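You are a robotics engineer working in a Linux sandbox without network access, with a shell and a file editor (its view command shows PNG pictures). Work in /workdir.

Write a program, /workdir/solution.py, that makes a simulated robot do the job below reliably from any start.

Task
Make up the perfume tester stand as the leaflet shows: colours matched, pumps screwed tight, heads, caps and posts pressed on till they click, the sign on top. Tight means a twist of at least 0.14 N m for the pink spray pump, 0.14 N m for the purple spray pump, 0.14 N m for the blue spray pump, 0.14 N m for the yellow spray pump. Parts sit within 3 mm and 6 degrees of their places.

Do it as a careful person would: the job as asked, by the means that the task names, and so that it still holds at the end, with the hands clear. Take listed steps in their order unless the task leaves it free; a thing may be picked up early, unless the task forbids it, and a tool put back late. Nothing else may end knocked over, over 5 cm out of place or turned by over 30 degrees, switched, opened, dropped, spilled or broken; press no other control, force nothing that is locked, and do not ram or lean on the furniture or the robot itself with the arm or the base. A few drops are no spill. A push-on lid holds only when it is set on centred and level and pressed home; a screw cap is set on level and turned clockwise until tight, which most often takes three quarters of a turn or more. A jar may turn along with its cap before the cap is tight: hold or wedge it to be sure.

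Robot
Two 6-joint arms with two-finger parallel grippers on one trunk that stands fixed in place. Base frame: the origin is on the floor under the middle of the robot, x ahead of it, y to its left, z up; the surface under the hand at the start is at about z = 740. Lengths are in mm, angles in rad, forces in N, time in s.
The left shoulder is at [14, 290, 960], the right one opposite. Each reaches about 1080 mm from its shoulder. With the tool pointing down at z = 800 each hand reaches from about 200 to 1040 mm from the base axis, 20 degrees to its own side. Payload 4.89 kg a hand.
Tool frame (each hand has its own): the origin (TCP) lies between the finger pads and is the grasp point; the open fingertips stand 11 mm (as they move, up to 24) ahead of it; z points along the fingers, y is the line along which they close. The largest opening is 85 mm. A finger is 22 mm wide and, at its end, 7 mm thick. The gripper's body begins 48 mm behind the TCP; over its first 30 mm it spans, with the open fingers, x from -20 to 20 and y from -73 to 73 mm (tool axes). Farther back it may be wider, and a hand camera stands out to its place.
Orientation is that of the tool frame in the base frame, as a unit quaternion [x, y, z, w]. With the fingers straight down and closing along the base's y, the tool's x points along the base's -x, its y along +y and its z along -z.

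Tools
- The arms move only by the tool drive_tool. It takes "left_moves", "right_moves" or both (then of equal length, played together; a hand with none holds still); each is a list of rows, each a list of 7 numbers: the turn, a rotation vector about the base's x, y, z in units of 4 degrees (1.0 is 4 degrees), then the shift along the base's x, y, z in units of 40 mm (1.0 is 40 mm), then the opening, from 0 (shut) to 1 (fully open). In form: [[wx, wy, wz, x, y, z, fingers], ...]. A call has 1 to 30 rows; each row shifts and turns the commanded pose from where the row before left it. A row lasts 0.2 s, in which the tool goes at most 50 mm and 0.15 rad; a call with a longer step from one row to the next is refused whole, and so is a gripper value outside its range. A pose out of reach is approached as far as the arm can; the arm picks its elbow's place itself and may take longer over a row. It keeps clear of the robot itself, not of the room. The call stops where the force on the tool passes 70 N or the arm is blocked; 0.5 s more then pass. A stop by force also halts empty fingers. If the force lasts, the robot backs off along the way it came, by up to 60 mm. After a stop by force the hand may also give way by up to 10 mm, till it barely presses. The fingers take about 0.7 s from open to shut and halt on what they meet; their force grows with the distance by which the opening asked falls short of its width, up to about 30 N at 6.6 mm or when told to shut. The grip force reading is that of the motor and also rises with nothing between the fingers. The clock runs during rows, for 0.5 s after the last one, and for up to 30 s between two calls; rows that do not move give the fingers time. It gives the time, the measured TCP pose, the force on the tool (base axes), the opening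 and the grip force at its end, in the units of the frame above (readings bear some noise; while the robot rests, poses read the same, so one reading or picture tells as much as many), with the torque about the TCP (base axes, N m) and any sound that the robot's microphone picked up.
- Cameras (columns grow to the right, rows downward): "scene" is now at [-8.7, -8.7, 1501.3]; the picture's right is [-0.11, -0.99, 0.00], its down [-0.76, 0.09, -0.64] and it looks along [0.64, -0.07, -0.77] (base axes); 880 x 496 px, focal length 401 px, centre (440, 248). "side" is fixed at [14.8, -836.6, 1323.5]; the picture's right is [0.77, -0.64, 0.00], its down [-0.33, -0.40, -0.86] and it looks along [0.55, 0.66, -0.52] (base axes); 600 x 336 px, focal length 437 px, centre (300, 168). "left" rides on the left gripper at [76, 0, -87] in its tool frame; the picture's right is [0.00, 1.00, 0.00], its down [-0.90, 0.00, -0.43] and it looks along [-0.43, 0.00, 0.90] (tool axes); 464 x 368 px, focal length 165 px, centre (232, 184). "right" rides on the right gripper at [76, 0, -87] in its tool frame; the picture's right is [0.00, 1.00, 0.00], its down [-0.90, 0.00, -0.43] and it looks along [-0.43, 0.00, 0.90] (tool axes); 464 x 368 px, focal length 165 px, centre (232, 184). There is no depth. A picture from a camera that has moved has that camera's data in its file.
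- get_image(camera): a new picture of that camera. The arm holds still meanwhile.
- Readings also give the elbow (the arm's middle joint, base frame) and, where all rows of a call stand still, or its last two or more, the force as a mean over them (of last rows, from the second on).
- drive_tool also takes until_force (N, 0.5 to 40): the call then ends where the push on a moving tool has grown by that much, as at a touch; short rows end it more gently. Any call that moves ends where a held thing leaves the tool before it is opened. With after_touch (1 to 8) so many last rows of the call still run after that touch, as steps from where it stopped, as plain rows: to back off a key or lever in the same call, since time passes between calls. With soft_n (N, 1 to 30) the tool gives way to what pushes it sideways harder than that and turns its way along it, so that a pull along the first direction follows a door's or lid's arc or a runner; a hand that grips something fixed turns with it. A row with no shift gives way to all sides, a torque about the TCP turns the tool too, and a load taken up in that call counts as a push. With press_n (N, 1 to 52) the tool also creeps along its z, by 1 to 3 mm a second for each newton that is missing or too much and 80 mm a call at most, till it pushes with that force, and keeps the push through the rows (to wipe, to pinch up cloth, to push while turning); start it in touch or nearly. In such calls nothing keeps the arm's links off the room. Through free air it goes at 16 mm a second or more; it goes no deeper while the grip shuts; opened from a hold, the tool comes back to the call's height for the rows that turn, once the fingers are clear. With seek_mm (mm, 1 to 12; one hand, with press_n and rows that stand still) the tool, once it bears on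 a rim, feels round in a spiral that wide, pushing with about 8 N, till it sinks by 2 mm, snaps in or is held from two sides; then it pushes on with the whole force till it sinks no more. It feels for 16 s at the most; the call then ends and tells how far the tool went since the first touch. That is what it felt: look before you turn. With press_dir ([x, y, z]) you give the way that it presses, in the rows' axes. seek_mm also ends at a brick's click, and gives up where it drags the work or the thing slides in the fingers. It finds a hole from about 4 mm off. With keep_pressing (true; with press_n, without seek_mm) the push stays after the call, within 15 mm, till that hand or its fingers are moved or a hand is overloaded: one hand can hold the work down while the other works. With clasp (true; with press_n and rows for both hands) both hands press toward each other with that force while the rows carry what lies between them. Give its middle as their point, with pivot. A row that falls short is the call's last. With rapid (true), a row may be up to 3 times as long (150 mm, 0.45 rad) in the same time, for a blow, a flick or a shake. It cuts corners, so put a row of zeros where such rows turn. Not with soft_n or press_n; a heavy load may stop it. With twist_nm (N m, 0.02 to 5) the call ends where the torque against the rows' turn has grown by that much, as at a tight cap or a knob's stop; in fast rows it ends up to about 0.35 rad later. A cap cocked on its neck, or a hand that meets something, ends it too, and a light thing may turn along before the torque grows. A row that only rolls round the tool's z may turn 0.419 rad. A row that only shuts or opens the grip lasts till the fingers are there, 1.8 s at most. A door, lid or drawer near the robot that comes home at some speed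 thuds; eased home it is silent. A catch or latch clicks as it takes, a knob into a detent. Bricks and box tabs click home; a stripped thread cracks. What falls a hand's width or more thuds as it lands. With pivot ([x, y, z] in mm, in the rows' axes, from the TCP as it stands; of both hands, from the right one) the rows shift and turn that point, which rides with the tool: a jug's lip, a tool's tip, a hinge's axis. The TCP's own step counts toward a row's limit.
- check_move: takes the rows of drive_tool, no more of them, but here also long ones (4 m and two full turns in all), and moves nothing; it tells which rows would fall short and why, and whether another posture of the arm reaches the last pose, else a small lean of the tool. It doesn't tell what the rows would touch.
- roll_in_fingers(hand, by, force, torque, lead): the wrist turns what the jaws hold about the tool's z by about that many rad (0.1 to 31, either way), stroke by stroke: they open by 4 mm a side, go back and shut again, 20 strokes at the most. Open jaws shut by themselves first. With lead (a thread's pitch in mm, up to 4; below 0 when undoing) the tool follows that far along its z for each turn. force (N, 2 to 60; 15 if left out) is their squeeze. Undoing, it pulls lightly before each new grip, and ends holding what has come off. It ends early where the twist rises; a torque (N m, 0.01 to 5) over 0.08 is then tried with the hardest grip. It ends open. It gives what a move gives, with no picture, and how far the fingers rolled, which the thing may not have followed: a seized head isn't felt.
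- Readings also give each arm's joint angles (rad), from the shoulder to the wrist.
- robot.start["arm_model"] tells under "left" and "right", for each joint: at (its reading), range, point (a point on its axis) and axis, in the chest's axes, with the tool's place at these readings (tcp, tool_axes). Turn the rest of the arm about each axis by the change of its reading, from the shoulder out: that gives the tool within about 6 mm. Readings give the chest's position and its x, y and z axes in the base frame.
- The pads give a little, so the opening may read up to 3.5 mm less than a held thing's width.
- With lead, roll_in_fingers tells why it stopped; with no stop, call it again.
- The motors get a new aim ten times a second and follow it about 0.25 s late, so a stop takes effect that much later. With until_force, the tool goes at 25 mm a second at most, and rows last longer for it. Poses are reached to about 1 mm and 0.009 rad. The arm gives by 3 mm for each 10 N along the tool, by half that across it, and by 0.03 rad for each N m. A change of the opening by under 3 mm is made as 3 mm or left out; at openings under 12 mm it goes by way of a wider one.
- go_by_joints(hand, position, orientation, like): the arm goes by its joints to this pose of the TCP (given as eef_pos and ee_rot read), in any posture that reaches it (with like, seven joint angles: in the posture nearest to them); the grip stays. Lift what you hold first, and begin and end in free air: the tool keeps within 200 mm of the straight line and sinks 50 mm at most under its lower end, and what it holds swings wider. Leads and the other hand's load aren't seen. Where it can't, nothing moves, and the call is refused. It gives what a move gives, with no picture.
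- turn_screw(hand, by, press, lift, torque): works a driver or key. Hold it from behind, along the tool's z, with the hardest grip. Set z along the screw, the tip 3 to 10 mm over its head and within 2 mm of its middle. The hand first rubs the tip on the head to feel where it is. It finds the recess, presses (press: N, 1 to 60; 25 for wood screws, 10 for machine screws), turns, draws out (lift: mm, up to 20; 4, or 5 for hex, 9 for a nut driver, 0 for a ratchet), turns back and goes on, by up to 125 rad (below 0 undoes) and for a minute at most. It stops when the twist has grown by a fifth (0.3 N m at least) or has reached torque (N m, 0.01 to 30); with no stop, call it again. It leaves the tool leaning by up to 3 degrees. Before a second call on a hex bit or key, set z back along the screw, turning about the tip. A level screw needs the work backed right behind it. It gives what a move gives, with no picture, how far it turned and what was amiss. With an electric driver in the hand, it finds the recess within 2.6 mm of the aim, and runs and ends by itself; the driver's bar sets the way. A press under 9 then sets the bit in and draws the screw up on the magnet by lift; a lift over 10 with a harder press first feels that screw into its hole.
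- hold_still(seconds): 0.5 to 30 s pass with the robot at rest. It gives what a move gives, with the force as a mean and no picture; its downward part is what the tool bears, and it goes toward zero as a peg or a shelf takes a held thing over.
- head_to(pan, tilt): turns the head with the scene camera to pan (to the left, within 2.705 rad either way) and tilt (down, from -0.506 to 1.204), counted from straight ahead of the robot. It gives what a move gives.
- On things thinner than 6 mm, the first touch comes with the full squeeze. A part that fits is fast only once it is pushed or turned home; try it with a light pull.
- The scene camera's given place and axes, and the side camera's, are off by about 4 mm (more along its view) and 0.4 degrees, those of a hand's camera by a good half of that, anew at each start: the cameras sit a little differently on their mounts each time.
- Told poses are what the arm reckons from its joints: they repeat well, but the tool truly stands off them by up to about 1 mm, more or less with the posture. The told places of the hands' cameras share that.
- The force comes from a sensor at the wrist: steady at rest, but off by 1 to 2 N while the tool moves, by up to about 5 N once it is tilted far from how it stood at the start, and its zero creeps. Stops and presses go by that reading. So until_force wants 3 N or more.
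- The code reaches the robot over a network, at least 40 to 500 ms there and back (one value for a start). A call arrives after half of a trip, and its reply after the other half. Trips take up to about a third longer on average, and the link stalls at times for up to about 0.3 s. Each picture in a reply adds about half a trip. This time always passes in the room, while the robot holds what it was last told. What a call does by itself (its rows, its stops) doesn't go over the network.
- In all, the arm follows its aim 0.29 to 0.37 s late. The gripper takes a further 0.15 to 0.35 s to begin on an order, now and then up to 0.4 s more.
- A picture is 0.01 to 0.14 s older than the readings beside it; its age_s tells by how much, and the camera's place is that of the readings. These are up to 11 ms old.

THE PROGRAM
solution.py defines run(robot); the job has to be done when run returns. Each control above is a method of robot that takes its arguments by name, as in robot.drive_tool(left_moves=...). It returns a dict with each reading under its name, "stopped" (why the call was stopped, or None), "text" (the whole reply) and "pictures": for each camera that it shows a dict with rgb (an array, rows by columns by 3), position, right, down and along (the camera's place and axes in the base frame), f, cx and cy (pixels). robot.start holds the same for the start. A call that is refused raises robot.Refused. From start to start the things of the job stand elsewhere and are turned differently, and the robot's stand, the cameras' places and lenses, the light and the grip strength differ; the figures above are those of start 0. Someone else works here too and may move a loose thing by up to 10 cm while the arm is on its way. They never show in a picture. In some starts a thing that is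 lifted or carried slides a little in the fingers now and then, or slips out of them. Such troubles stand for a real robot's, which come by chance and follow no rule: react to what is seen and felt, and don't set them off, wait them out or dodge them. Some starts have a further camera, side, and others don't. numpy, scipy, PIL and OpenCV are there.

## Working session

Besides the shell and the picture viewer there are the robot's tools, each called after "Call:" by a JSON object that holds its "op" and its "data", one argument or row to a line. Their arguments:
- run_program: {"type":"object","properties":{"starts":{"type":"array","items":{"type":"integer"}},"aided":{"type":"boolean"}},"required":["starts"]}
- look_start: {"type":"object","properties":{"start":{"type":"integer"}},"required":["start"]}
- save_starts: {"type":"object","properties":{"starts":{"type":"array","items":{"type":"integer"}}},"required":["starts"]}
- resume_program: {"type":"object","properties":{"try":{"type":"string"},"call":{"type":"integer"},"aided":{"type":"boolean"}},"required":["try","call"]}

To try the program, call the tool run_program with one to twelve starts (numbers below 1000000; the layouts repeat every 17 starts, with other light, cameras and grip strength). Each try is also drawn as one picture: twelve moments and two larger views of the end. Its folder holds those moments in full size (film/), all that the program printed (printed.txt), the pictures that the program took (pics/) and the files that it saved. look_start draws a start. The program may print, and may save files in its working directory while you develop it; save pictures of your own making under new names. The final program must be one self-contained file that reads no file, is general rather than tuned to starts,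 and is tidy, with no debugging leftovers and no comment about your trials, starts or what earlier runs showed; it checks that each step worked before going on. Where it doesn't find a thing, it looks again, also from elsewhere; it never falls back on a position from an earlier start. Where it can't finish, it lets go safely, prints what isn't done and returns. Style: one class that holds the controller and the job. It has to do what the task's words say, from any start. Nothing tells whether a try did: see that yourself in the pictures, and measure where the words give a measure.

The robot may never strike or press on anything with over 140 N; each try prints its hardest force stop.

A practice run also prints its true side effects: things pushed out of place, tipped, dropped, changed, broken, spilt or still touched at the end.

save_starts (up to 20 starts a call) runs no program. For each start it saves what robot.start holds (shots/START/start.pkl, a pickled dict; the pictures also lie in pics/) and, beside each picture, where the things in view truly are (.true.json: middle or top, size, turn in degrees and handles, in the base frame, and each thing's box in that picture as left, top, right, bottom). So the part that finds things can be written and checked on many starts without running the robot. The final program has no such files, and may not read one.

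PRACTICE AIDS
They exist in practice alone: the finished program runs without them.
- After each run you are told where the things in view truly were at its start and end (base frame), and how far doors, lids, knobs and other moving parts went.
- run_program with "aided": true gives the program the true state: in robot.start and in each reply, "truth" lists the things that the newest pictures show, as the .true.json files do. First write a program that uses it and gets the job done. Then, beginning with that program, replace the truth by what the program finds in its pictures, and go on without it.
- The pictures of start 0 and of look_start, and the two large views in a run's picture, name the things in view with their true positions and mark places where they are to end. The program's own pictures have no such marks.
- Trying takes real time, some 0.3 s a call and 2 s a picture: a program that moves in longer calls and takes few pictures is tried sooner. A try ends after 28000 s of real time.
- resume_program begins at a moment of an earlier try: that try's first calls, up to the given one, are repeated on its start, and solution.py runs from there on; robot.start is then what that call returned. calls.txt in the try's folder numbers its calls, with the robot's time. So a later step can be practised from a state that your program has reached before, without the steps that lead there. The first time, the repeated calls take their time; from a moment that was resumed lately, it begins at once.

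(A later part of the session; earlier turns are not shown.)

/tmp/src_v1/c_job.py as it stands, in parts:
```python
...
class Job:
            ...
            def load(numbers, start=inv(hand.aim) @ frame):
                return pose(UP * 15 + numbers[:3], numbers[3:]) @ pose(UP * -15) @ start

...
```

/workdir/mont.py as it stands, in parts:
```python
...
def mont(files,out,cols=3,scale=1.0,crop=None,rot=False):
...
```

Call:
{"op": "run_program", "data": {
  "starts": [102,103,104,105,106,107,108,109,111,114,116,118],
  "aided": false
}}

```text
start 102: the program ran to its end; ended at 1687 s after 592 calls; force stops 0; side effects: none; picture: runs/018_start102/film.png
truly, at the start (base frame, mm): tester stand middle [540.0, -130.0, 755.0], turned 104.0 degrees; pink perfume bottle middle [534.0, 92.0, 782.0], turned -8.0 degrees; purple perfume bottle middle [797.0, 362.0, 782.0], turned -41.0 degrees; blue perfume bottle middle [543.0, 329.0, 782.0], turned -146.0 degrees; yellow perfume bottle middle [508.0, 169.0, 782.0], turned 57.0 degrees; scent sign middle [688.0, 145.0, 765.0], turned -179.0 degrees; pink spray pump middle [477.0, -445.0, 755.0], turned 67.0 degrees; pink spray head middle [463.0, -344.0, 748.0], turned 118.0 degrees; pink dust cap middle [786.0, -382.0, 756.0], turned -77.0 degrees; purple spray pump middle [616.0, -464.0, 755.0], turned 93.0 degrees; purple spray head middle [539.0, -323.0, 748.0], turned 175.0 degrees; purple dust cap middle [611.0, -341.0, 756.0], turned 123.0 degrees; blue spray pump middle [833.0, -88.0, 755.0], turned 109.0 degrees; blue dust cap middle [659.0, -605.0, 756.0], turned 32.0 degrees; yellow spray pump middle [726.0, -185.0, 755.0], turned 59.0 degrees; yellow spray head middle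 [530.0, -578.0, 748.0], turned -155.0 degrees
truly, at the end (base frame, mm): tester stand middle [540.0, -129.0, 755.0], turned 104.0 degrees; pink perfume bottle middle [590.0, -226.0, 790.0], turned -166.0 degrees; purple perfume bottle middle [573.0, -158.0, 790.0], turned -165.0 degrees; blue perfume bottle middle [555.0, -90.0, 790.0], turned -166.0 degrees; yellow perfume bottle middle [539.0, -22.0, 790.0], turned 14.0 degrees; scent sign middle [494.0, -140.0, 910.0], turned 104.0 degrees; pink spray pump middle [590.0, -226.0, 809.0], turned -172.0 degrees; pink spray head middle [590.0, -226.0, 856.0], turned 0.0 degrees; pink dust cap middle [590.0, -226.0, 855.0], turned -15.0 degrees; purple spray pump middle [573.0, -158.0, 809.0], turned -178.0 degrees; purple dust cap middle [573.0, -158.0, 855.0], turned -122.0 degrees; blue spray pump middle [555.0, -90.0, 809.0], turned -172.0 degrees; blue dust cap middle [555.0, -90.0, 855.0], turned -134.0 degrees; yellow spray pump middle [539.0, -22.0, 809.0], turned -161.0 degrees; yellow spray head middle [539.0, -22.0, 856.0], turned -180.0 degrees; yellow dust cap middle [539.0, -22.0, 855.0], turned 160.0 degrees
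blue pump: it has moved
blue pump: it has moved
The stand is made up.

start 103: the program ran to its end; ended at 1382 s after 581 calls; force stops 0; side effects: none; picture: runs/018_start103/film.png
truly, at the start (base frame, mm): tester stand middle [621.0, 43.0, 755.0], turned -90.0 degrees; pink perfume bottle middle [746.0, 243.0, 782.0], turned -89.0 degrees; purple perfume bottle middle [475.0, 251.0, 782.0], turned -101.0 degrees; blue perfume bottle middle [557.0, 465.0, 782.0], turned 142.0 degrees; yellow perfume bottle middle [681.0, 489.0, 782.0], turned 73.0 degrees; scent sign middle [760.0, 26.0, 765.0], turned 99.0 degrees; pink spray pump middle [481.0, -172.0, 755.0], turned -33.0 degrees; pink spray head middle [650.0, -192.0, 748.0], turned 75.0 degrees; pink dust cap middle [868.0, -293.0, 756.0], turned 19.0 degrees; purple spray pump middle [711.0, -294.0, 793.0], turned 105.0 degrees; purple spray head middle [494.0, 26.0, 748.0], turned 145.0 degrees; purple dust cap middle [470.0, -299.0, 756.0], turned 163.0 degrees; blue spray pump middle [547.0, -483.0, 755.0], turned -9.0 degrees; blue spray head middle [519.0, -52.0, 748.0], turned -45.0 degrees; blue dust cap middle [587.0, -272.0, 756.0], turned 22.0 degrees; yellow spray pump middle [628.0, -353.0, 755.0], turned -79.0 degrees
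truly, at the end (base frame, mm): tester stand middle [621.0, 43.0, 755.0], turned -90.0 degrees; pink perfume bottle middle [596.0, 148.0, 790.0], turned -89.0 degrees; purple perfume bottle middle [596.0, 77.0, 790.0], turned -179.0 degrees; blue perfume bottle middle [596.0, 8.0, 790.0], turned 92.0 degrees; yellow perfume bottle middle [597.0, -62.0, 790.0], turned 1.0 degrees; scent sign middle [669.0, 43.0, 910.0], turned 90.0 degrees; pink spray pump middle [596.0, 148.0, 809.0], turned -163.0 degrees; pink spray head middle [596.0, 148.0, 856.0], turned 98.0 degrees; pink dust cap middle [596.0, 148.0, 855.0], turned 38.0 degrees; purple spray pump middle [596.0, 77.0, 809.0], turned 150.0 degrees; purple spray head middle [596.0, 77.0, 856.0], turned 158.0 degrees; purple dust cap middle [596.0, 77.0, 855.0], turned -73.0 degrees; blue spray pump middle [596.0, 8.0, 809.0], turned -102.0 degrees; blue spray head middle [596.0, 8.0, 856.0], turned -75.0 degrees; blue dust cap middle [596.0, 8.0, 855.0], turned 38.0 degrees; yellow spray pump middle [597.0, -62.0, 809.0], turned -145.0 degrees
pink head: it has moved
The stand is made up.

start 104: the program ran to its end; ended at 1547 s after 624 calls; force stops 0; side effects: none; picture: runs/018_start104/film.png
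truly, at the start (base frame, mm): tester stand middle [662.0, -50.0, 755.0], turned -90.0 degrees; pink perfume bottle middle [830.0, 130.0, 782.0], turned 81.0 degrees; purple perfume bottle middle [541.0, 197.0, 782.0], turned 79.0 degrees; blue perfume bottle middle [554.0, 118.0, 782.0], turned 37.0 degrees; yellow perfume bottle middle [651.0, 182.0, 782.0], turned 45.0 degrees; scent sign middle [836.0, -51.0, 765.0], turned 127.0 degrees; pink spray pump middle [555.0, -52.0, 754.0], turned -10.0 degrees; pink spray head middle [574.0, -398.0, 748.0], turned -43.0 degrees; pink dust cap middle [542.0, -261.0, 756.0], turned 40.0 degrees; purple spray pump middle [783.0, -225.0, 755.0], turned -45.0 degrees; purple spray head middle [913.0, -276.0, 748.0], turned -179.0 degrees; purple dust cap middle [675.0, -367.0, 756.0], turned -83.0 degrees; blue spray pump middle [539.0, 18.0, 754.0], turned 160.0 degrees; blue spray head middle [608.0, -328.0, 748.0], turned -95.0 degrees; blue dust cap middle [564.0, -489.0, 756.0], turned -98.0 degrees; yellow spray pump middle [676.0, -271.0, 755.0], turned -62.0 degrees
truly, at the end (base frame, mm): tester stand middle [662.0, -50.0, 755.0], turned -90.0 degrees; pink perfume bottle middle [639.0, 55.0, 790.0], turned 90.0 degrees; purple perfume bottle middle [639.0, -14.0, 790.0], turned 90.0 degrees; blue perfume bottle middle [639.0, -85.0, 790.0], turned -90.0 degrees; yellow perfume bottle middle [639.0, -154.0, 790.0], turned 1.0 degrees; scent sign middle [711.0, -50.0, 910.0], turned -90.0 degrees; pink spray pump middle [639.0, 55.0, 809.0], turned 137.0 degrees; pink spray head middle [639.0, 54.0, 856.0], turned -171.0 degrees; pink dust cap middle [639.0, 55.0, 855.0], turned -106.0 degrees; purple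 spray pump middle [639.0, -14.0, 809.0], turned -157.0 degrees; purple spray head middle [639.0, -14.0, 856.0], turned -122.0 degrees; purple dust cap middle [639.0, -14.0, 855.0], turned -133.0 degrees; blue spray pump middle [639.0, -85.0, 809.0], turned -178.0 degrees; blue spray head middle [639.0, -85.0, 856.0], turned -59.0 degrees; blue dust cap middle [639.0, -85.0, 855.0], turned 101.0 degrees; yellow spray pump middle [639.0, -154.0, 809.0], turned 83.0 degrees
The stand is made up.

start 105: the program ran to its end; ended at 1501 s after 587 calls; force stops 0; side effects: none; picture: runs/018_start105/film.png
truly, at the start (base frame, mm): tester stand middle [661.0, -84.0, 755.0], turned -90.0 degrees; pink perfume bottle middle [949.0, 255.0, 782.0], turned 93.0 degrees; purple perfume bottle middle [578.0, 305.0, 782.0], turned 80.0 degrees; blue perfume bottle middle [550.0, 126.0, 782.0], turned -92.0 degrees; yellow perfume bottle middle [795.0, 360.0, 782.0], turned 123.0 degrees; scent sign middle [847.0, -46.0, 765.0], turned -112.0 degrees; pink spray pump middle [788.0, -580.0, 755.0], turned -69.0 degrees; pink spray head middle [571.0, -491.0, 748.0], turned 90.0 degrees; pink dust cap middle [534.0, -11.0, 756.0], turned -152.0 degrees; purple spray pump middle [699.0, -463.0, 755.0], turned -152.0 degrees; purple spray head middle [594.0, -607.0, 748.0], turned -178.0 degrees; purple dust cap middle [855.0, -429.0, 756.0], turned -174.0 degrees; blue spray pump middle [530.0, -195.0, 755.0], turned -133.0 degrees; blue spray head middle [831.0, -361.0, 748.0], turned 42.0 degrees; blue dust cap middle [697.0, -377.0, 756.0], turned -54.0 degrees; yellow spray pump middle [625.0, -285.0, 755.0], turned -54.0 degrees
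truly, at the end (base frame, mm): tester stand middle [661.0, -84.0, 755.0], turned -90.0 degrees; pink perfume bottle middle [636.0, 22.0, 790.0], turned 1.0 degrees; purple perfume bottle middle [636.0, -49.0, 790.0], turned -180.0 degrees; blue perfume bottle middle [638.0, -118.0, 790.0], turned -89.0 degrees; yellow perfume bottle middle [638.0, -189.0, 790.0], turned 91.0 degrees; scent sign middle [709.0, -84.0, 910.0], turned -90.0 degrees; pink spray pump middle [636.0, 22.0, 809.0], turned -159.0 degrees; pink spray head middle [636.0, 22.0, 856.0], turned 132.0 degrees; pink dust cap middle [636.0, 22.0, 855.0], turned -69.0 degrees; purple spray pump middle [636.0, -49.0, 809.0], turned 166.0 degrees; purple spray head middle [636.0, -49.0, 857.0], turned 129.0 degrees; purple dust cap middle [636.0, -49.0, 855.0], turned 8.0 degrees; blue spray pump middle [638.0, -118.0, 809.0], turned 176.0 degrees; blue dust cap middle [638.0, -118.0, 855.0], turned -66.0 degrees; yellow spray pump middle [638.0, -189.0, 809.0], turned -175.0 degrees; yellow spray head middle [638.0, -189.0, 856.0], turned -98.0 degrees
The stand is made up.

start 106: the program ran to its end; ended at 1460 s after 559 calls; force stops 0; side effects: none; picture: runs/018_start106/film.png
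truly, at the start (base frame, mm): tester stand middle [586.0, -85.0, 755.0], turned -92.0 degrees; pink perfume bottle middle [625.0, 151.0, 782.0], turned 34.0 degrees; purple perfume bottle middle [592.0, 456.0, 782.0], turned -78.0 degrees; blue perfume bottle middle [813.0, 221.0, 782.0], turned 64.0 degrees; yellow perfume bottle middle [483.0, 167.0, 782.0], turned 157.0 degrees; scent sign middle [726.0, -89.0, 765.0], turned -109.0 degrees; pink spray pump middle [690.0, -552.0, 755.0], turned 29.0 degrees; pink spray head middle [591.0, -361.0, 748.0], turned 126.0 degrees; pink dust cap middle [503.0, -439.0, 756.0], turned 12.0 degrees; purple spray pump middle [711.0, -482.0, 755.0], turned 14.0 degrees; purple spray head middle [481.0, -79.0, 748.0], turned -138.0 degrees; purple dust cap middle [526.0, -541.0, 756.0], turned -109.0 degrees; blue spray pump middle [409.0, -42.0, 755.0], turned 40.0 degrees; blue spray head middle [556.0, -469.0, 748.0], turned 101.0 degrees; blue dust cap middle [464.0, -143.0, 756.0], turned -161.0 degrees; yellow spray pump middle [523.0, -294.0, 755.0], turned 153.0 degrees
truly, at the end (base frame, mm): tester stand middle [586.0, -85.0, 755.0], turned -92.0 degrees; pink perfume bottle middle [565.0, 20.0, 790.0], turned -92.0 degrees; purple perfume bottle middle [563.0, -50.0, 790.0], turned 179.0 degrees; blue perfume bottle middle [560.0, -119.0, 790.0], turned 0.0 degrees; yellow perfume bottle middle [558.0, -189.0, 790.0], turned -1.0 degrees; scent sign middle [633.0, -86.0, 910.0], turned -92.0 degrees; pink spray pump middle [565.0, 20.0, 809.0], turned -179.0 degrees; pink spray head middle [565.0, 20.0, 856.0], turned 128.0 degrees; pink dust cap middle [565.0, 20.0, 855.0], turned 64.0 degrees; purple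 spray pump middle [563.0, -50.0, 809.0], turned -178.0 degrees; purple spray head middle [563.0, -50.0, 856.0], turned -30.0 degrees; purple dust cap middle [563.0, -50.0, 855.0], turned -46.0 degrees; blue spray pump middle [560.0, -119.0, 809.0], turned -179.0 degrees; blue spray head middle [560.0, -119.0, 856.0], turned -113.0 degrees; blue dust cap middle [560.0, -119.0, 855.0], turned -75.0 degrees; yellow spray pump middle [558.0, -189.0, 809.0], turned 171.0 degrees
The stand is made up.

start 107: the program ran to its end; ended at 1610 s after 643 calls; force stops 0; side effects: none; picture: runs/018_start107/film.png
truly, at the start (base frame, mm): tester stand middle [583.0, 10.0, 755.0], turned -64.0 degrees; pink perfume bottle middle [775.0, 395.0, 782.0], turned -133.0 degrees; purple perfume bottle middle [581.0, 253.0, 782.0], turned 126.0 degrees; blue perfume bottle middle [495.0, 400.0, 782.0], turned 34.0 degrees; yellow perfume bottle middle [560.0, 538.0, 782.0], turned 85.0 degrees; scent sign middle [784.0, -13.0, 765.0], turned -71.0 degrees; pink spray pump middle [551.0, -369.0, 755.0], turned -111.0 degrees; pink spray head middle [615.0, -414.0, 748.0], turned -6.0 degrees; pink dust cap middle [429.0, -144.0, 756.0], turned 94.0 degrees; purple spray pump middle [487.0, -244.0, 755.0], turned 77.0 degrees; purple spray head middle [648.0, -519.0, 748.0], turned -133.0 degrees; purple dust cap middle [612.0, -307.0, 756.0], turned 85.0 degrees; blue spray pump middle [486.0, -370.0, 755.0], turned -98.0 degrees; blue spray head middle [650.0, -190.0, 748.0], turned -84.0 degrees; blue dust cap middle [555.0, -220.0, 756.0], turned -130.0 degrees; yellow spray pump middle [831.0, -452.0, 755.0], turned -162.0 degrees
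truly, at the end (base frame, mm): tester stand middle [583.0, 10.0, 755.0], turned -64.0 degrees; pink perfume bottle middle [515.0, 94.0, 790.0], turned -153.0 degrees; purple perfume bottle middle [546.0, 31.0, 790.0], turned 117.0 degrees; blue perfume bottle middle [577.0, -32.0, 790.0], turned -64.0 degrees; yellow perfume bottle middle [608.0, -95.0, 790.0], turned 26.0 degrees; scent sign middle [626.0, 30.0, 910.0], turned -64.0 degrees; pink spray pump middle [515.0, 94.0, 809.0], turned -135.0 degrees; pink dust cap middle [515.0, 94.0, 855.0], turned 35.0 degrees; purple spray pump middle [546.0, 31.0, 809.0], turned -143.0 degrees; purple dust cap middle [546.0, 31.0, 855.0], turned 116.0 degrees; blue spray pump middle [577.0, -32.0, 809.0], turned -154.0 degrees; blue dust cap middle [577.0, -32.0, 855.0], turned 15.0 degrees; yellow spray pump middle [608.0, -95.0, 809.0], turned -136.0 degrees; yellow dust cap middle [608.0, -95.0, 855.0], turned -178.0 degrees; brass post middle [573.0, 139.0, 830.0], turned 174.0 degrees; brass post middle [678.0, -77.0, 830.0], turned -20.0 degrees
purple cap: stopped in row 8 (right hand): the held thing left the tool; the commanded pose is now the measured one
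the post: stopped in row 8 (left hand): the held thing left the tool; the commanded pose is now the measured one
The stand is made up.

start 108: the program ran to its end; ended at 1435 s after 560 calls; force stops 0; side effects: none; picture: runs/018_start108/film.png
truly, at the start (base frame, mm): tester stand middle [706.0, -164.0, 755.0], turned -78.0 degrees; pink perfume bottle middle [616.0, 310.0, 782.0], turned -113.0 degrees; purple perfume bottle middle [704.0, 90.0, 782.0], turned 18.0 degrees; blue perfume bottle middle [575.0, -118.0, 782.0], turned -74.0 degrees; yellow perfume bottle middle [534.0, 80.0, 782.0], turned -51.0 degrees; scent sign middle [879.0, 27.0, 765.0], turned -84.0 degrees; pink spray pump middle [556.0, -301.0, 755.0], turned -78.0 degrees; pink spray head middle [600.0, -397.0, 748.0], turned -51.0 degrees; pink dust cap middle [852.0, -220.0, 756.0], turned 40.0 degrees; purple spray pump middle [500.0, -612.0, 755.0], turned -81.0 degrees; purple spray head middle [835.0, -321.0, 748.0], turned -44.0 degrees; purple dust cap middle [830.0, -566.0, 756.0], turned 125.0 degrees; blue spray pump middle [910.0, -581.0, 755.0], turned 148.0 degrees; blue spray head middle [708.0, -583.0, 748.0], turned -179.0 degrees; blue dust cap middle [501.0, -161.0, 756.0], turned -139.0 degrees; yellow spray pump middle [528.0, -411.0, 755.0], turned 34.0 degrees
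truly, at the end (base frame, mm): tester stand middle [706.0, -164.0, 755.0], turned -78.0 degrees; pink perfume bottle middle [662.0, -65.0, 790.0], turned -167.0 degrees; purple perfume bottle middle [675.0, -135.0, 790.0], turned 12.0 degrees; blue perfume bottle middle [690.0, -203.0, 790.0], turned 102.0 degrees; yellow perfume bottle middle [703.0, -272.0, 790.0], turned -167.0 degrees; scent sign middle [752.0, -154.0, 910.0], turned 102.0 degrees; pink spray pump middle [662.0, -65.0, 809.0], turned -167.0 degrees; pink spray head middle [662.0, -65.0, 856.0], turned -64.0 degrees; pink dust cap middle [662.0, -65.0, 855.0], turned 47.0 degrees; purple spray pump middle [675.0, -135.0, 809.0], turned 176.0 degrees; purple spray head middle [675.0, -135.0, 856.0], turned 70.0 degrees; purple dust cap middle [675.0, -135.0, 855.0], turned 122.0 degrees; blue spray pump middle [690.0, -203.0, 809.0], turned 174.0 degrees; blue dust cap middle [690.0, -203.0, 855.0], turned -60.0 degrees; yellow spray pump middle [703.0, -272.0, 809.0], turned -152.0 degrees; yellow spray head middle [703.0, -272.0, 856.0], turned 159.0 degrees
The stand is made up.

start 109: the program ran to its end; ended at 1582 s after 635 calls; force stops 0; side effects: none; picture: runs/018_start109/film.png
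truly, at the start (base frame, mm): tester stand middle [538.0, -38.0, 755.0], turned -87.0 degrees; pink perfume bottle middle [517.0, 325.0, 782.0], turned 91.0 degrees; purple perfume bottle middle [479.0, 158.0, 782.0], turned -66.0 degrees; blue perfume bottle middle [675.0, 2.0, 782.0], turned -144.0 degrees; yellow perfume bottle middle [455.0, 222.0, 782.0], turned 110.0 degrees; scent sign middle [735.0, 198.0, 765.0], turned -87.0 degrees; pink spray pump middle [784.0, -390.0, 755.0], turned 134.0 degrees; pink spray head middle [394.0, -111.0, 748.0], turned 146.0 degrees; pink dust cap middle [472.0, -440.0, 756.0], turned -53.0 degrees; purple spray pump middle [590.0, -588.0, 755.0], turned 6.0 degrees; purple spray head middle [581.0, -366.0, 748.0], turned -58.0 degrees; purple dust cap middle [586.0, -227.0, 756.0], turned -13.0 degrees; blue spray pump middle [482.0, -250.0, 755.0], turned 48.0 degrees; blue spray head middle [587.0, -441.0, 748.0], turned -91.0 degrees; blue dust cap middle [733.0, -103.0, 756.0], turned -28.0 degrees; yellow spray pump middle [760.0, -259.0, 755.0], turned -136.0 degrees
truly, at the end (base frame, mm): tester stand middle [538.0, -38.0, 755.0], turned -87.0 degrees; pink perfume bottle middle [508.0, 66.0, 790.0], turned 95.0 degrees; purple perfume bottle middle [512.0, -4.0, 790.0], turned -86.0 degrees; blue perfume bottle middle [516.0, -74.0, 790.0], turned -177.0 degrees; yellow perfume bottle middle [520.0, -144.0, 790.0], turned 95.0 degrees; scent sign middle [586.0, -36.0, 910.0], turned 93.0 degrees; pink spray pump middle [508.0, 66.0, 809.0], turned 163.0 degrees; pink spray head middle [508.0, 65.0, 856.0], turned -116.0 degrees; pink dust cap middle [508.0, 66.0, 855.0], turned -74.0 degrees; purple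 spray pump middle [512.0, -4.0, 809.0], turned -175.0 degrees; purple spray head middle [512.0, -4.0, 856.0], turned 71.0 degrees; purple dust cap middle [512.0, -4.0, 855.0], turned -20.0 degrees; blue spray pump middle [516.0, -74.0, 809.0], turned 145.0 degrees; blue spray head middle [516.0, -74.0, 856.0], turned 14.0 degrees; blue dust cap middle [516.0, -74.0, 855.0], turned -14.0 degrees; yellow spray pump middle [520.0, -144.0, 809.0], turned 63.0 degrees
pink cap: it has moved
The stand is made up.

start 111: the program ran to its end; ended at 1521 s after 552 calls; force stops 0; side effects: none; picture: runs/018_start111/film.png
truly, at the start (base frame, mm): tester stand middle [473.0, -118.0, 755.0], turned -101.0 degrees; pink perfume bottle middle [429.0, 175.0, 782.0], turned -84.0 degrees; purple perfume bottle middle [460.0, 239.0, 782.0], turned -146.0 degrees; blue perfume bottle middle [552.0, 181.0, 782.0], turned 16.0 degrees; yellow perfume bottle middle [685.0, 83.0, 782.0], turned 6.0 degrees; scent sign middle [653.0, -83.0, 765.0], turned -72.0 degrees; pink spray pump middle [501.0, -479.0, 755.0], turned 118.0 degrees; pink spray head middle [413.0, -427.0, 748.0], turned -130.0 degrees; pink dust cap middle [478.0, -374.0, 756.0], turned -115.0 degrees; purple spray pump middle [704.0, -433.0, 755.0], turned 88.0 degrees; purple spray head middle [437.0, -480.0, 748.0], turned 0.0 degrees; purple dust cap middle [535.0, -314.0, 756.0], turned -161.0 degrees; blue spray pump middle [712.0, -294.0, 755.0], turned -37.0 degrees; blue spray head middle [440.0, -591.0, 748.0], turned 104.0 degrees; blue dust cap middle [347.0, -438.0, 756.0], turned -62.0 degrees; yellow spray pump middle [690.0, -562.0, 755.0], turned 57.0 degrees
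truly, at the end (base frame, mm): tester stand middle [473.0, -118.0, 755.0], turned -101.0 degrees; pink perfume bottle middle [470.0, -11.0, 790.0], turned -100.0 degrees; purple perfume bottle middle [457.0, -79.0, 790.0], turned 81.0 degrees; blue perfume bottle middle [443.0, -147.0, 790.0], turned -100.0 degrees; yellow perfume bottle middle [430.0, -217.0, 790.0], turned -10.0 degrees; scent sign middle [521.0, -127.0, 910.0], turned -101.0 degrees; pink spray pump middle [470.0, -11.0, 809.0], turned -160.0 degrees; pink spray head middle [470.0, -11.0, 856.0], turned 50.0 degrees; pink dust cap middle [470.0, -11.0, 855.0], turned -75.0 degrees; purple spray pump middle [457.0, -79.0, 809.0], turned -175.0 degrees; purple spray head middle [457.0, -79.0, 857.0], turned -176.0 degrees; purple dust cap middle [457.0, -79.0, 855.0], turned -69.0 degrees; blue spray pump middle [443.0, -147.0, 809.0], turned -20.0 degrees; blue spray head middle [443.0, -147.0, 856.0], turned -105.0 degrees; blue dust cap middle [443.0, -147.0, 855.0], turned 40.0 degrees; yellow spray pump middle [430.0, -217.0, 809.0], turned 141.0 degrees
The stand is made up.

start 114: the program ran to its end; ended at 1529 s after 589 calls; force stops 0; side effects: none; picture: runs/018_start114/film.png
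truly, at the start (base frame, mm): tester stand middle [527.0, -113.0, 755.0], turned -93.0 degrees; pink perfume bottle middle [645.0, 284.0, 782.0], turned 160.0 degrees; purple perfume bottle middle [711.0, 75.0, 782.0], turned 130.0 degrees; blue perfume bottle middle [413.0, 56.0, 782.0], turned -80.0 degrees; yellow perfume bottle middle [584.0, 107.0, 782.0], turned 158.0 degrees; scent sign middle [788.0, -26.0, 765.0], turned -85.0 degrees; pink spray pump middle [672.0, -101.0, 755.0], turned 56.0 degrees; pink spray head middle [409.0, -481.0, 748.0], turned -102.0 degrees; pink dust cap middle [687.0, -252.0, 756.0], turned -57.0 degrees; purple spray pump middle [744.0, -241.0, 755.0], turned 101.0 degrees; purple spray head middle [534.0, -329.0, 748.0], turned -134.0 degrees; purple dust cap middle [529.0, -621.0, 756.0], turned -9.0 degrees; blue spray pump middle [503.0, -430.0, 755.0], turned -119.0 degrees; blue spray head middle [720.0, -622.0, 748.0], turned 56.0 degrees; blue dust cap middle [409.0, -255.0, 756.0], turned -97.0 degrees; yellow spray pump middle [542.0, -556.0, 755.0], turned 171.0 degrees
truly, at the end (base frame, mm): tester stand middle [527.0, -113.0, 755.0], turned -93.0 degrees; pink perfume bottle middle [507.0, -6.0, 790.0], turned 88.0 degrees; purple perfume bottle middle [505.0, -78.0, 790.0], turned 88.0 degrees; blue perfume bottle middle [501.0, -147.0, 790.0], turned 179.0 degrees; yellow perfume bottle middle [498.0, -217.0, 790.0], turned 87.0 degrees; scent sign middle [575.0, -115.0, 910.0], turned -92.0 degrees; pink spray pump middle [507.0, -6.0, 809.0], turned 156.0 degrees; pink spray head middle [507.0, -6.0, 856.0], turned 132.0 degrees; pink dust cap middle [507.0, -6.0, 855.0], turned 25.0 degrees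; purple spray pump middle [505.0, -78.0, 809.0], turned -18.0 degrees; purple spray head middle [505.0, -78.0, 857.0], turned -101.0 degrees; purple dust cap middle [505.0, -78.0, 855.0], turned 21.0 degrees; blue spray pump middle [501.0, -147.0, 809.0], turned -173.0 degrees; blue dust cap middle [501.0, -147.0, 855.0], turned -151.0 degrees; yellow spray pump middle [498.0, -217.0, 809.0], turned -31.0 degrees; yellow spray head middle [498.0, -216.0, 856.0], turned -141.0 degrees
The stand is made up.

start 116: the program ran to its end; ended at 1809 s after 855 calls; force stops 0; side effects: scent bottle yellow on the floor; picture: runs/018_start116/film.png
truly, at the start (base frame, mm): tester stand middle [615.0, -104.0, 755.0], turned -5.0 degrees; pink perfume bottle middle [593.0, 135.0, 782.0], turned -112.0 degrees; purple perfume bottle middle [624.0, 243.0, 782.0], turned 1.0 degrees; blue perfume bottle middle [790.0, 60.0, 782.0], turned 82.0 degrees; yellow perfume bottle middle [514.0, 32.0, 782.0], turned 140.0 degrees; scent sign middle [850.0, 65.0, 765.0], turned 87.0 degrees; pink spray pump middle [849.0, -238.0, 755.0], turned -82.0 degrees; pink spray head middle [565.0, -228.0, 748.0], turned 12.0 degrees; pink dust cap middle [702.0, -239.0, 756.0], turned 96.0 degrees; purple spray pump middle [794.0, -142.0, 755.0], turned 58.0 degrees; purple spray head middle [678.0, -398.0, 748.0], turned 146.0 degrees; purple dust cap middle [895.0, -455.0, 756.0], turned -119.0 degrees; blue spray pump middle [527.0, -387.0, 755.0], turned -48.0 degrees; blue spray head middle [946.0, -340.0, 748.0], turned 37.0 degrees; blue dust cap middle [651.0, -247.0, 756.0], turned -66.0 degrees; yellow spray pump middle [543.0, -488.0, 755.0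], turned 17.0 degrees
truly, at the end (base frame, mm): tester stand middle [615.0, -104.0, 755.0], turned -5.0 degrees; pink perfume bottle middle [509.0, -120.0, 790.0], turned -5.0 degrees; purple perfume bottle middle [578.0, -125.0, 790.0], turned 85.0 degrees; blue perfume bottle middle [648.0, -131.0, 790.0], turned 85.0 degrees; yellow perfume bottle middle [330.0, 46.0, 18.0], turned -27.0 degrees; scent sign middle [850.0, 65.0, 765.0], turned 87.0 degrees; pink spray pump middle [849.0, -238.0, 755.0], turned -82.0 degrees; pink spray head middle [565.0, -228.0, 748.0], turned 12.0 degrees; pink dust cap middle [702.0, -239.0, 756.0], turned 96.0 degrees; purple spray pump middle [794.0, -142.0, 755.0], turned 58.0 degrees; purple spray head middle [678.0, -398.0, 748.0], turned 146.0 degrees; purple dust cap middle [895.0, -455.0, 756.0], turned -119.0 degrees; blue spray pump middle [527.0, -387.0, 755.0], turned -48.0 degrees; blue spray head middle [946.0, -340.0, 748.0], turned 37.0 degrees; blue dust cap middle [651.0, -247.0, 756.0], turned -66.0 degrees; yellow spray pump middle [543.0, -488.0, 755.0], turned 17.0 degrees
yellow bottle: stopped in row 7 (right hand): the held thing left the tool; the commanded pose is now the measured one
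yellow bottle: it isn't found
yellow bottle: it isn't found
yellow bottle: it isn't found
yellow bottle: it isn't found
yellow bottle: it isn't found
yellow bottle: it isn't on its seat
yellow bottle: it isn't found
yellow bottle: it isn't found
yellow bottle: it isn't found
yellow bottle: it isn't found
Not done: yellow bottle, pink pump, purple pump, blue pump, yellow pump, pink head, purple head, blue head, yellow head, pink cap, purple cap, blue cap, yellow cap, the post, the post, the sign

start 118: the program ran to its end; ended at 1583 s after 600 calls; force stops 0; side effects: none; picture: runs/018_start118/film.png
truly, at the start (base frame, mm): tester stand middle [678.0, 11.0, 755.0], turned 176.0 degrees; pink perfume bottle middle [567.0, 391.0, 782.0], turned -90.0 degrees; purple perfume bottle middle [925.0, 137.0, 782.0], turned -112.0 degrees; blue perfume bottle middle [703.0, 500.0, 782.0], turned -144.0 degrees; yellow perfume bottle middle [640.0, 325.0, 782.0], turned -32.0 degrees; scent sign middle [872.0, -26.0, 765.0], turned 92.0 degrees; pink spray pump middle [927.0, -371.0, 755.0], turned 39.0 degrees; pink spray head middle [635.0, -424.0, 748.0], turned 137.0 degrees; pink dust cap middle [840.0, -460.0, 756.0], turned 152.0 degrees; purple spray head middle [626.0, -306.0, 748.0], turned -134.0 degrees; purple dust cap middle [925.0, -168.0, 756.0], turned -34.0 degrees; blue spray pump middle [666.0, -221.0, 755.0], turned -100.0 degrees; blue spray head middle [835.0, -506.0, 748.0], turned 133.0 degrees; blue dust cap middle [706.0, -316.0, 756.0], turned 84.0 degrees; yellow spray pump middle [594.0, -218.0, 755.0], turned -104.0 degrees; yellow spray head middle [764.0, -149.0, 748.0], turned 73.0 degrees
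truly, at the end (base frame, mm): tester stand middle [678.0, 11.0, 755.0], turned 176.0 degrees; pink perfume bottle middle [784.0, 28.0, 790.0], turned 176.0 degrees; purple perfume bottle middle [715.0, 33.0, 790.0], turned -94.0 degrees; blue perfume bottle middle [645.0, 38.0, 790.0], turned -94.0 degrees; yellow perfume bottle middle [574.0, 43.0, 790.0], turned -3.0 degrees; scent sign middle [675.0, -37.0, 910.0], turned -4.0 degrees; pink spray pump middle [784.0, 28.0, 809.0], turned -115.0 degrees; pink spray head middle [784.0, 28.0, 856.0], turned 15.0 degrees; pink dust cap middle [784.0, 28.0, 855.0], turned 136.0 degrees; purple spray pump middle [715.0, 33.0, 809.0], turned -142.0 degrees; purple spray head middle [715.0, 33.0, 856.0], turned 179.0 degrees; purple dust cap middle [715.0, 33.0, 855.0], turned 70.0 degrees; blue spray pump middle [645.0, 38.0, 809.0], turned -95.0 degrees; blue spray head middle [645.0, 38.0, 856.0], turned -72.0 degrees; blue dust cap middle [645.0, 38.0, 855.0], turned -161.0 degrees; yellow spray pump middle [574.0, 43.0, 809.0], turned -120.0 degrees
purple head: it has moved
The stand is made up.
```

View /workdir/runs/018_start116/film.png

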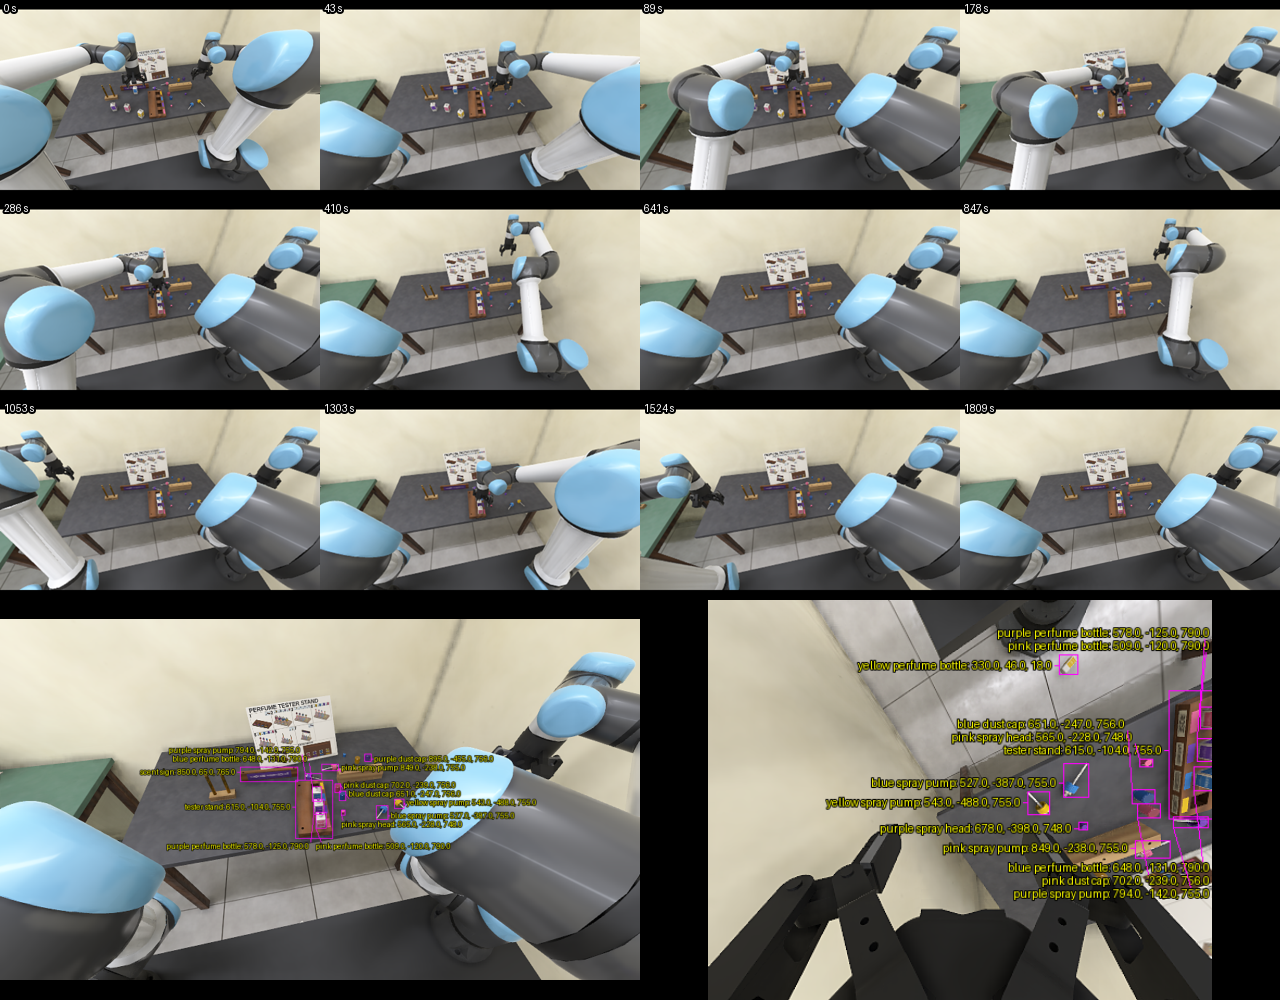

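View /workdir/runs/018_start107/film.png

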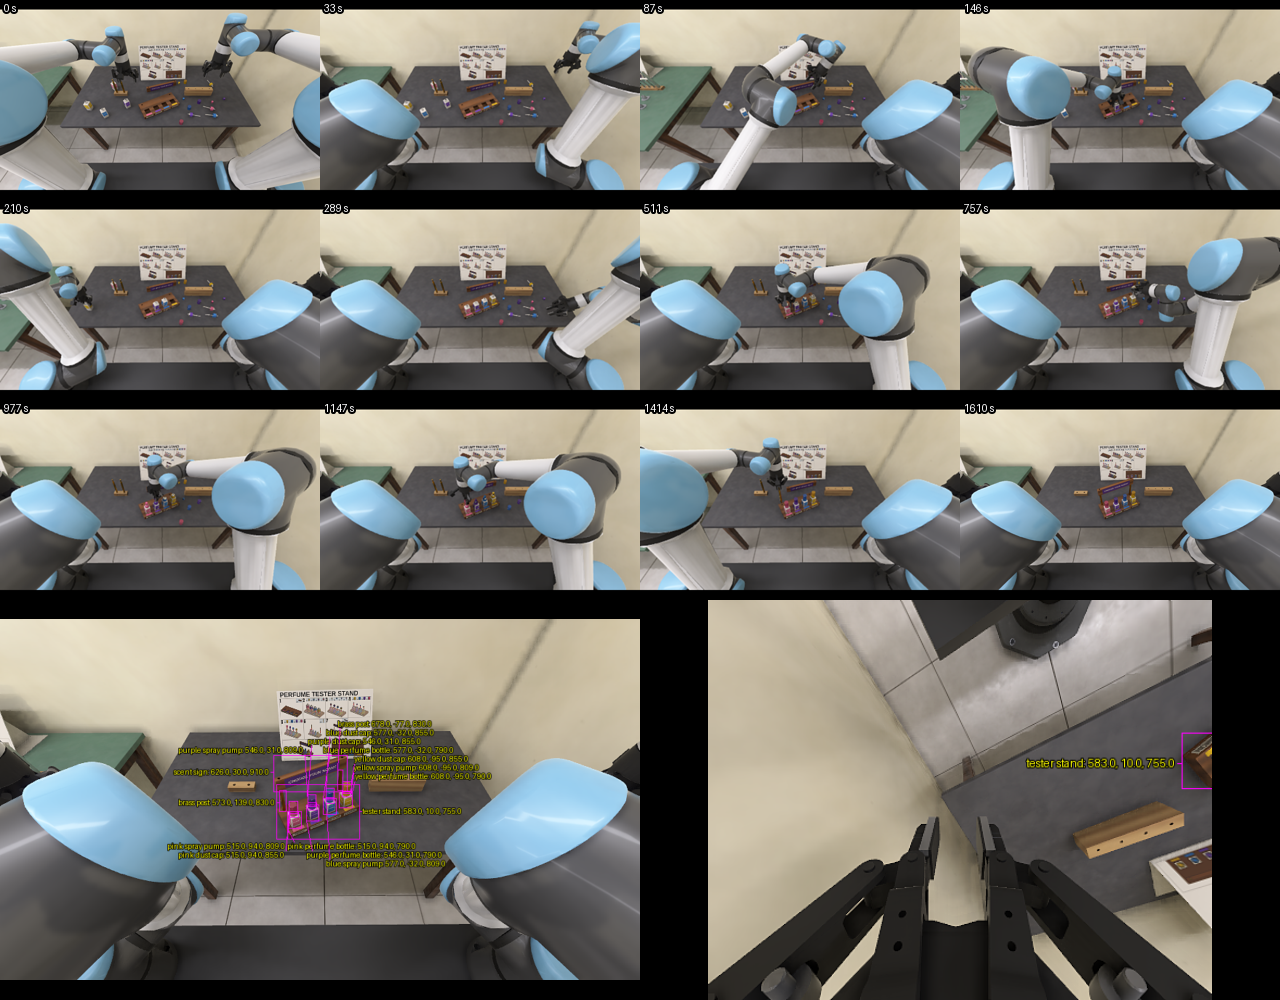

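```bash
cd /workdir; cp solution.py /tmp/solution_018.py; ls runs/018_start116 | head; grep -n "left the tool" runs/018_start116/calls.txt | head; wc -l runs/018_start116/calls.txt; sed -n 1,5p runs/018_start116/calls.txt | cut -c1-400
```

```text
calls.txt
film
film.png
pics
printed.txt
solution.py
855 runs/018_start116/calls.txt
1 4.5 s drive_tool
2 7.5 s drive_tool
3 7.6 s get_image
4 10.8 s drive_tool
5 10.9 s get_image
```

```bash
cd /workdir; sed -n 125,175p runs/018_start116/calls.txt | tr '\n' ';'; echo; ls runs/018_start116/pics | sed -n 100,150p | tr '\n' ' '; cat z.py | head -40
```

```text
125 261.8 s drive_tool;126 263.2 s drive_tool;127 264.8 s drive_tool;128 266.6 s drive_tool;129 271.1 s drive_tool;130 277.6 s drive_tool;131 277.7 s get_image;132 281.7 s drive_tool;133 281.8 s get_image;134 285.8 s drive_tool;135 285.9 s get_image;136 290.0 s drive_tool;137 290.1 s get_image;138 296.8 s drive_tool;139 298.0 s drive_tool;140 303.4 s drive_tool;141 303.5 s get_image;142 307.5 s drive_tool;143 307.7 s get_image;144 311.6 s drive_tool;145 311.8 s get_image;146 315.8 s drive_tool;147 315.9 s get_image;148 322.8 s drive_tool;149 325.6 s drive_tool;150 325.7 s get_image;151 328.3 s drive_tool;152 328.4 s get_image;153 331.0 s drive_tool;154 331.1 s get_image;155 334.5 s drive_tool;156 334.7 s get_image;157 337.2 s drive_tool;158 337.3 s get_image;159 341.5 s drive_tool;160 343.9 s drive_tool;161 344.1 s get_image;162 346.7 s drive_tool;163 346.8 s get_image;164 349.4 s drive_tool;165 350.6 s drive_tool;166 350.7 s get_image;167 353.9 s drive_tool;168 354.0 s get_image;169 356.6 s drive_tool;170 356.8 s get_image;171 359.3 s drive_tool;172 359.5 s get_image;173 367.5 s drive_tool;174 367.6 s get_image;175 371.6 s drive_tool;
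164_left.png 166_left.json 166_left.png 171_right.json 171_right.png 173_right.json 173_right.png 175_right.json 175_right.png 177_right.json 177_right.png 181_left.json 181_left.png 183_left.json 183_left.png 185_left.json 185_left.png 187_left.json 187_left.png 189_left.json 189_left.png 193_right.json 193_right.png 195_right.json 195_right.png 198_right.json 198_right.png 200_right.json 200_right.png 202_right.json 202_right.png 204_right.json 204_right.png 207_right.json 207_right.png 209_right.json 209_right.png 211_right.json 211_right.png 213_right.json 213_right.png 217_left.json 217_left.png 219_left.json 219_left.png 221_left.json 221_left.png 223_left.json 223_left.png 226_right.json 226_right.png import sys; sys.path[:0]=['/workdir']
import cv2; from mont import mont
# z.py cols w h cy run:n,n,n ...
cols,w,h,cy=map(int,sys.argv[1:5]); ims=[]
for a in sys.argv[5:]:
    run,ns=a.split(':')
    for n in ns.split(','):
        im=cv2.imread(f'/workdir/runs/{run}/v/{int(n):03d}.jpg'); im=im[max(2*cy-h//2,0):2*cy+h//2,464-w//2:464+w//2].copy(); cv2.putText(im,f'{run[9:]}:{n}',(3,14),0,.5,(0,255,255),1); ims.append(im)
mont(ims,'/workdir/view/a.png',cols)
```

```bash
cd /workdir; sed -n 85,131p runs/018_start116/calls.txt | tr '\n' ';'; echo; python - <<'E'
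import json,glob,os
for f in sorted(glob.glob('runs/018_start116/pics/*.json')):
    n=int(os.path.basename(f)[:3]) if os.path.basename(f)[:3].isdigit() else -1
    if 85<=n<=135 and len(os.path.basename(f).split('_')[0])==3:
        d=json.load(open(f)); print(os.path.basename(f), {k:d[k] for k in d if k in('position','along','right')})
E
```

```text
85 182.3 s drive_tool;86 184.3 s drive_tool;87 190.2 s drive_tool;88 192.0 s drive_tool;89 193.6 s drive_tool;90 193.7 s get_image;91 198.8 s drive_tool;92 198.9 s get_image;93 200.7 s drive_tool;94 204.2 s drive_tool;95 204.4 s get_image;96 206.1 s drive_tool;97 207.9 s drive_tool;98 209.5 s drive_tool;99 211.1 s drive_tool;100 211.2 s get_image;101 212.8 s drive_tool;102 215.9 s drive_tool;103 216.0 s get_image;104 217.8 s drive_tool;105 217.9 s get_image;106 219.9 s drive_tool;107 221.8 s drive_tool;108 227.8 s drive_tool;109 229.9 s drive_tool;110 231.5 s drive_tool;111 231.6 s get_image;112 238.7 s drive_tool;113 239.9 s drive_tool;114 245.2 s drive_tool;115 245.3 s get_image;116 247.1 s drive_tool;117 250.5 s drive_tool;118 250.6 s get_image;119 252.4 s drive_tool;120 254.4 s drive_tool;121 256.0 s drive_tool;122 257.8 s drive_tool;123 257.9 s get_image;124 259.5 s drive_tool;125 261.8 s drive_tool;126 263.2 s drive_tool;127 264.8 s drive_tool;128 266.6 s drive_tool;129 271.1 s drive_tool;130 277.6 s drive_tool;131 277.7 s get_image;
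087_left.json {'position': [434.7, -113.8, 947.4], 'right': [0.0819, 0.9966, -0.0001], 'along': [0.4301, -0.0354, -0.9021]}
090_left.json {'position': [620.8, 316.1, 995.4], 'right': [0.998, 0.0634, 0.0016], 'along': [0.0286, -0.4289, -0.9029]}
093_left.json {'position': [623.7, 316.1, 925.7], 'right': [0.9995, 0.0305, 0.0008], 'along': [0.0138, -0.4296, -0.903]}
099_left.json {'position': [623.6, 317.6, 895.3], 'right': [0.9997, 0.0238, -0.0002], 'along': [0.0102, -0.435, -0.9003]}
103_left.json {'position': [503.2, -119.3, 960.8], 'right': [0.0892, 0.996, -0.0015], 'along': [0.4351, -0.0404, -0.8995]}
105_left.json {'position': [504.1, -119.3, 950.3], 'right': [0.0807, 0.9967, -0.0018], 'along': [0.4353, -0.0368, -0.8995]}
112_left.json {'position': [503.7, -119.7, 947.8], 'right': [0.0806, 0.9967, -0.0024], 'along': [0.4347, -0.0373, -0.8998]}
114_left.json {'position': [714.1, 66.4, 995.3], 'right': [0.0989, 0.9951, -0.0046], 'along': [0.4301, -0.0469, -0.9015]}
118_left.json {'position': [716.0, 70.7, 926.0], 'right': [0.1474, 0.989, -0.0037], 'along': [0.4237, -0.0666, -0.9033]}
123_left.json {'position': [715.6, 70.6, 895.5], 'right': [0.1474, 0.989, 0.0046], 'along': [0.4316, -0.0601, -0.9]}
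127_left.json {'position': [572.6, -125.1, 961.6], 'right': [0.0839, 0.9965, -0.0063], 'along': [0.4346, -0.0423, -0.8997]}
129_left.json {'position': [572.9, -125.7, 973.5], 'right': [0.0838, 0.9965, 0.0003], 'along': [0.4307, -0.036, -0.9017]}
```

```bash
cd /workdir; python - <<'E'
import json,glob,os
for f in sorted(glob.glob('runs/018_start116/pics/*.json'),key=lambda f:int(os.path.basename(f).split('_')[0])):
    n=int(os.path.basename(f).split('_')[0])
    if 125<=n<=200:
        d=json.load(open(f)); print(os.path.basename(f), {k:d[k] for k in d if k in('position','along','right')})
E
cat mont.py
```

```text
127_left.json {'position': [572.6, -125.1, 961.6], 'right': [0.0839, 0.9965, -0.0063], 'along': [0.4346, -0.0423, -0.8997]}
129_left.json {'position': [572.9, -125.7, 973.5], 'right': [0.0838, 0.9965, 0.0003], 'along': [0.4307, -0.036, -0.9017]}
136_left.json {'position': [573.2, -124.9, 965.9], 'right': [0.0848, 0.9964, -0.0026], 'along': [0.4278, -0.0388, -0.903]}
141_right.json {'position': [468.2, -29.3, 994.5], 'right': [-0.7963, 0.6049, -0.0022], 'along': [0.2632, 0.3431, -0.9017]}
144_right.json {'position': [466.4, -27.2, 924.7], 'right': [-0.7708, 0.6371, -0.0024], 'along': [0.2772, 0.3319, -0.9016]}
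150_right.json {'position': [467.1, -26.4, 895.7], 'right': [-0.7652, 0.6437, 0.0061], 'along': [0.2715, 0.3314, -0.9036]}
159_left.json {'position': [716.4, 78.8, 1045.6], 'right': [0.7062, -0.708, -0.0003], 'along': [-0.3046, -0.3036, -0.9028]}
161_left.json {'position': [482.0, 79.5, 1046.0], 'right': [0.7064, 0.7078, 0.002], 'along': [0.3077, -0.3046, -0.9014]}
164_left.json {'position': [481.9, -154.5, 1045.3], 'right': [-0.7048, 0.7094, -0.0017], 'along': [0.307, 0.3028, -0.9023]}
166_left.json {'position': [716.0, -154.6, 1046.6], 'right': [-0.7095, -0.7047, 0.0005], 'along': [-0.3019, 0.3034, -0.9038]}
171_right.json {'position': [557.5, 34.9, 993.1], 'right': [0.7064, -0.7078, 0.0056], 'along': [-0.3007, -0.3073, -0.9028]}
173_right.json {'position': [323.7, 34.8, 993.1], 'right': [0.7099, 0.7043, 0.0031], 'along': [0.3054, -0.3038, -0.9025]}
175_right.json {'position': [323.8, -199.4, 993.3], 'right': [-0.7058, 0.7084, 0.0005], 'along': [0.3012, 0.3008, -0.9049]}
177_right.json {'position': [558.5, -199.3, 993.6], 'right': [-0.708, -0.7062, 0.0032], 'along': [-0.3052, 0.302, -0.9031]}
181_left.json {'position': [424.4, 399.9, 1075.7], 'right': [-0.0021, 1.0, 0.0004], 'along': [0.4336, 0.0013, -0.9011]}
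183_left.json {'position': [604.3, 399.5, 1075.9], 'right': [-0.0024, 1.0, -0.0001], 'along': [0.4334, 0.0009, -0.9012]}
185_left.json {'position': [784.0, 399.3, 1075.8], 'right': [-0.0019, 1.0, 0.0004], 'along': [0.4337, 0.0012, -0.9011]}
187_left.json {'position': [604.2, 79.1, 1075.6], 'right': [-0.0021, 1.0, -0.0003], 'along': [0.4336, 0.0006, -0.9011]}
189_left.json {'position': [424.4, 79.6, 1076.0], 'right': [-0.0022, 1.0, -0.0007], 'along': [0.4334, 0.0003, -0.9012]}
193_right.json {'position': [425.7, -559.4, 1075.1], 'right': [0.0059, 1.0, 0.005], 'along': [0.428, 0.002, -0.9038]}
195_right.json {'position': [605.3, -559.0, 1074.8], 'right': [0.0063, 1.0, 0.0047], 'along': [0.428, 0.0016, -0.9037]}
198_right.json {'position': [785.2, -561.2, 1076.7], 'right': [-0.0027, 1.0, 0.0023], 'along': [0.4306, 0.0032, -0.9025]}
200_right.json {'position': [785.7, -250.1, 1076.9], 'right': [-0.0024, 1.0, -0.0006], 'along': [0.4303, 0.0003, -0.9027]}
import cv2, numpy as np, sys, os
def mont(files,out,cols=3,scale=1.0,crop=None,rot=False):
    ims=[]
    for f in files:
        a=cv2.imread(f) if isinstance(f,str) else f
        if crop: a=a[crop[1]:crop[3],crop[0]:crop[2]]
        if rot: a=a[::-1,::-1]
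        a=cv2.resize(a,None,fx=scale,fy=scale,interpolation=cv2.INTER_CUBIC)
        if isinstance(f,str): cv2.putText(a,os.path.basename(f)[:-4],(4,14),0,.5,(0,255,0),1)
        ims.append(a)
    H=max(a.shape[0] for a in ims); W=max(a.shape[1] for a in ims)
    ims=[np.pad(a,((0,H-a.shape[0]),(0,W-a.shape[1]),(0,0))) for a in ims]
    while len(ims)%cols: ims.append(np.zeros_like(ims[0]))
    cv2.imwrite(out,np.vstack([np.hstack(ims[i:i+cols]) for i in range(0,len(ims),cols)]))
```

```bash
cd /workdir; python - <<'E'
from mont import mont
mont([f'runs/018_start116/pics/{n}.png' for n in ('141_right','144_right','150_right','171_right','173_right','175_right')],'view/a.png',3)
E
```

```text
(no output)
```

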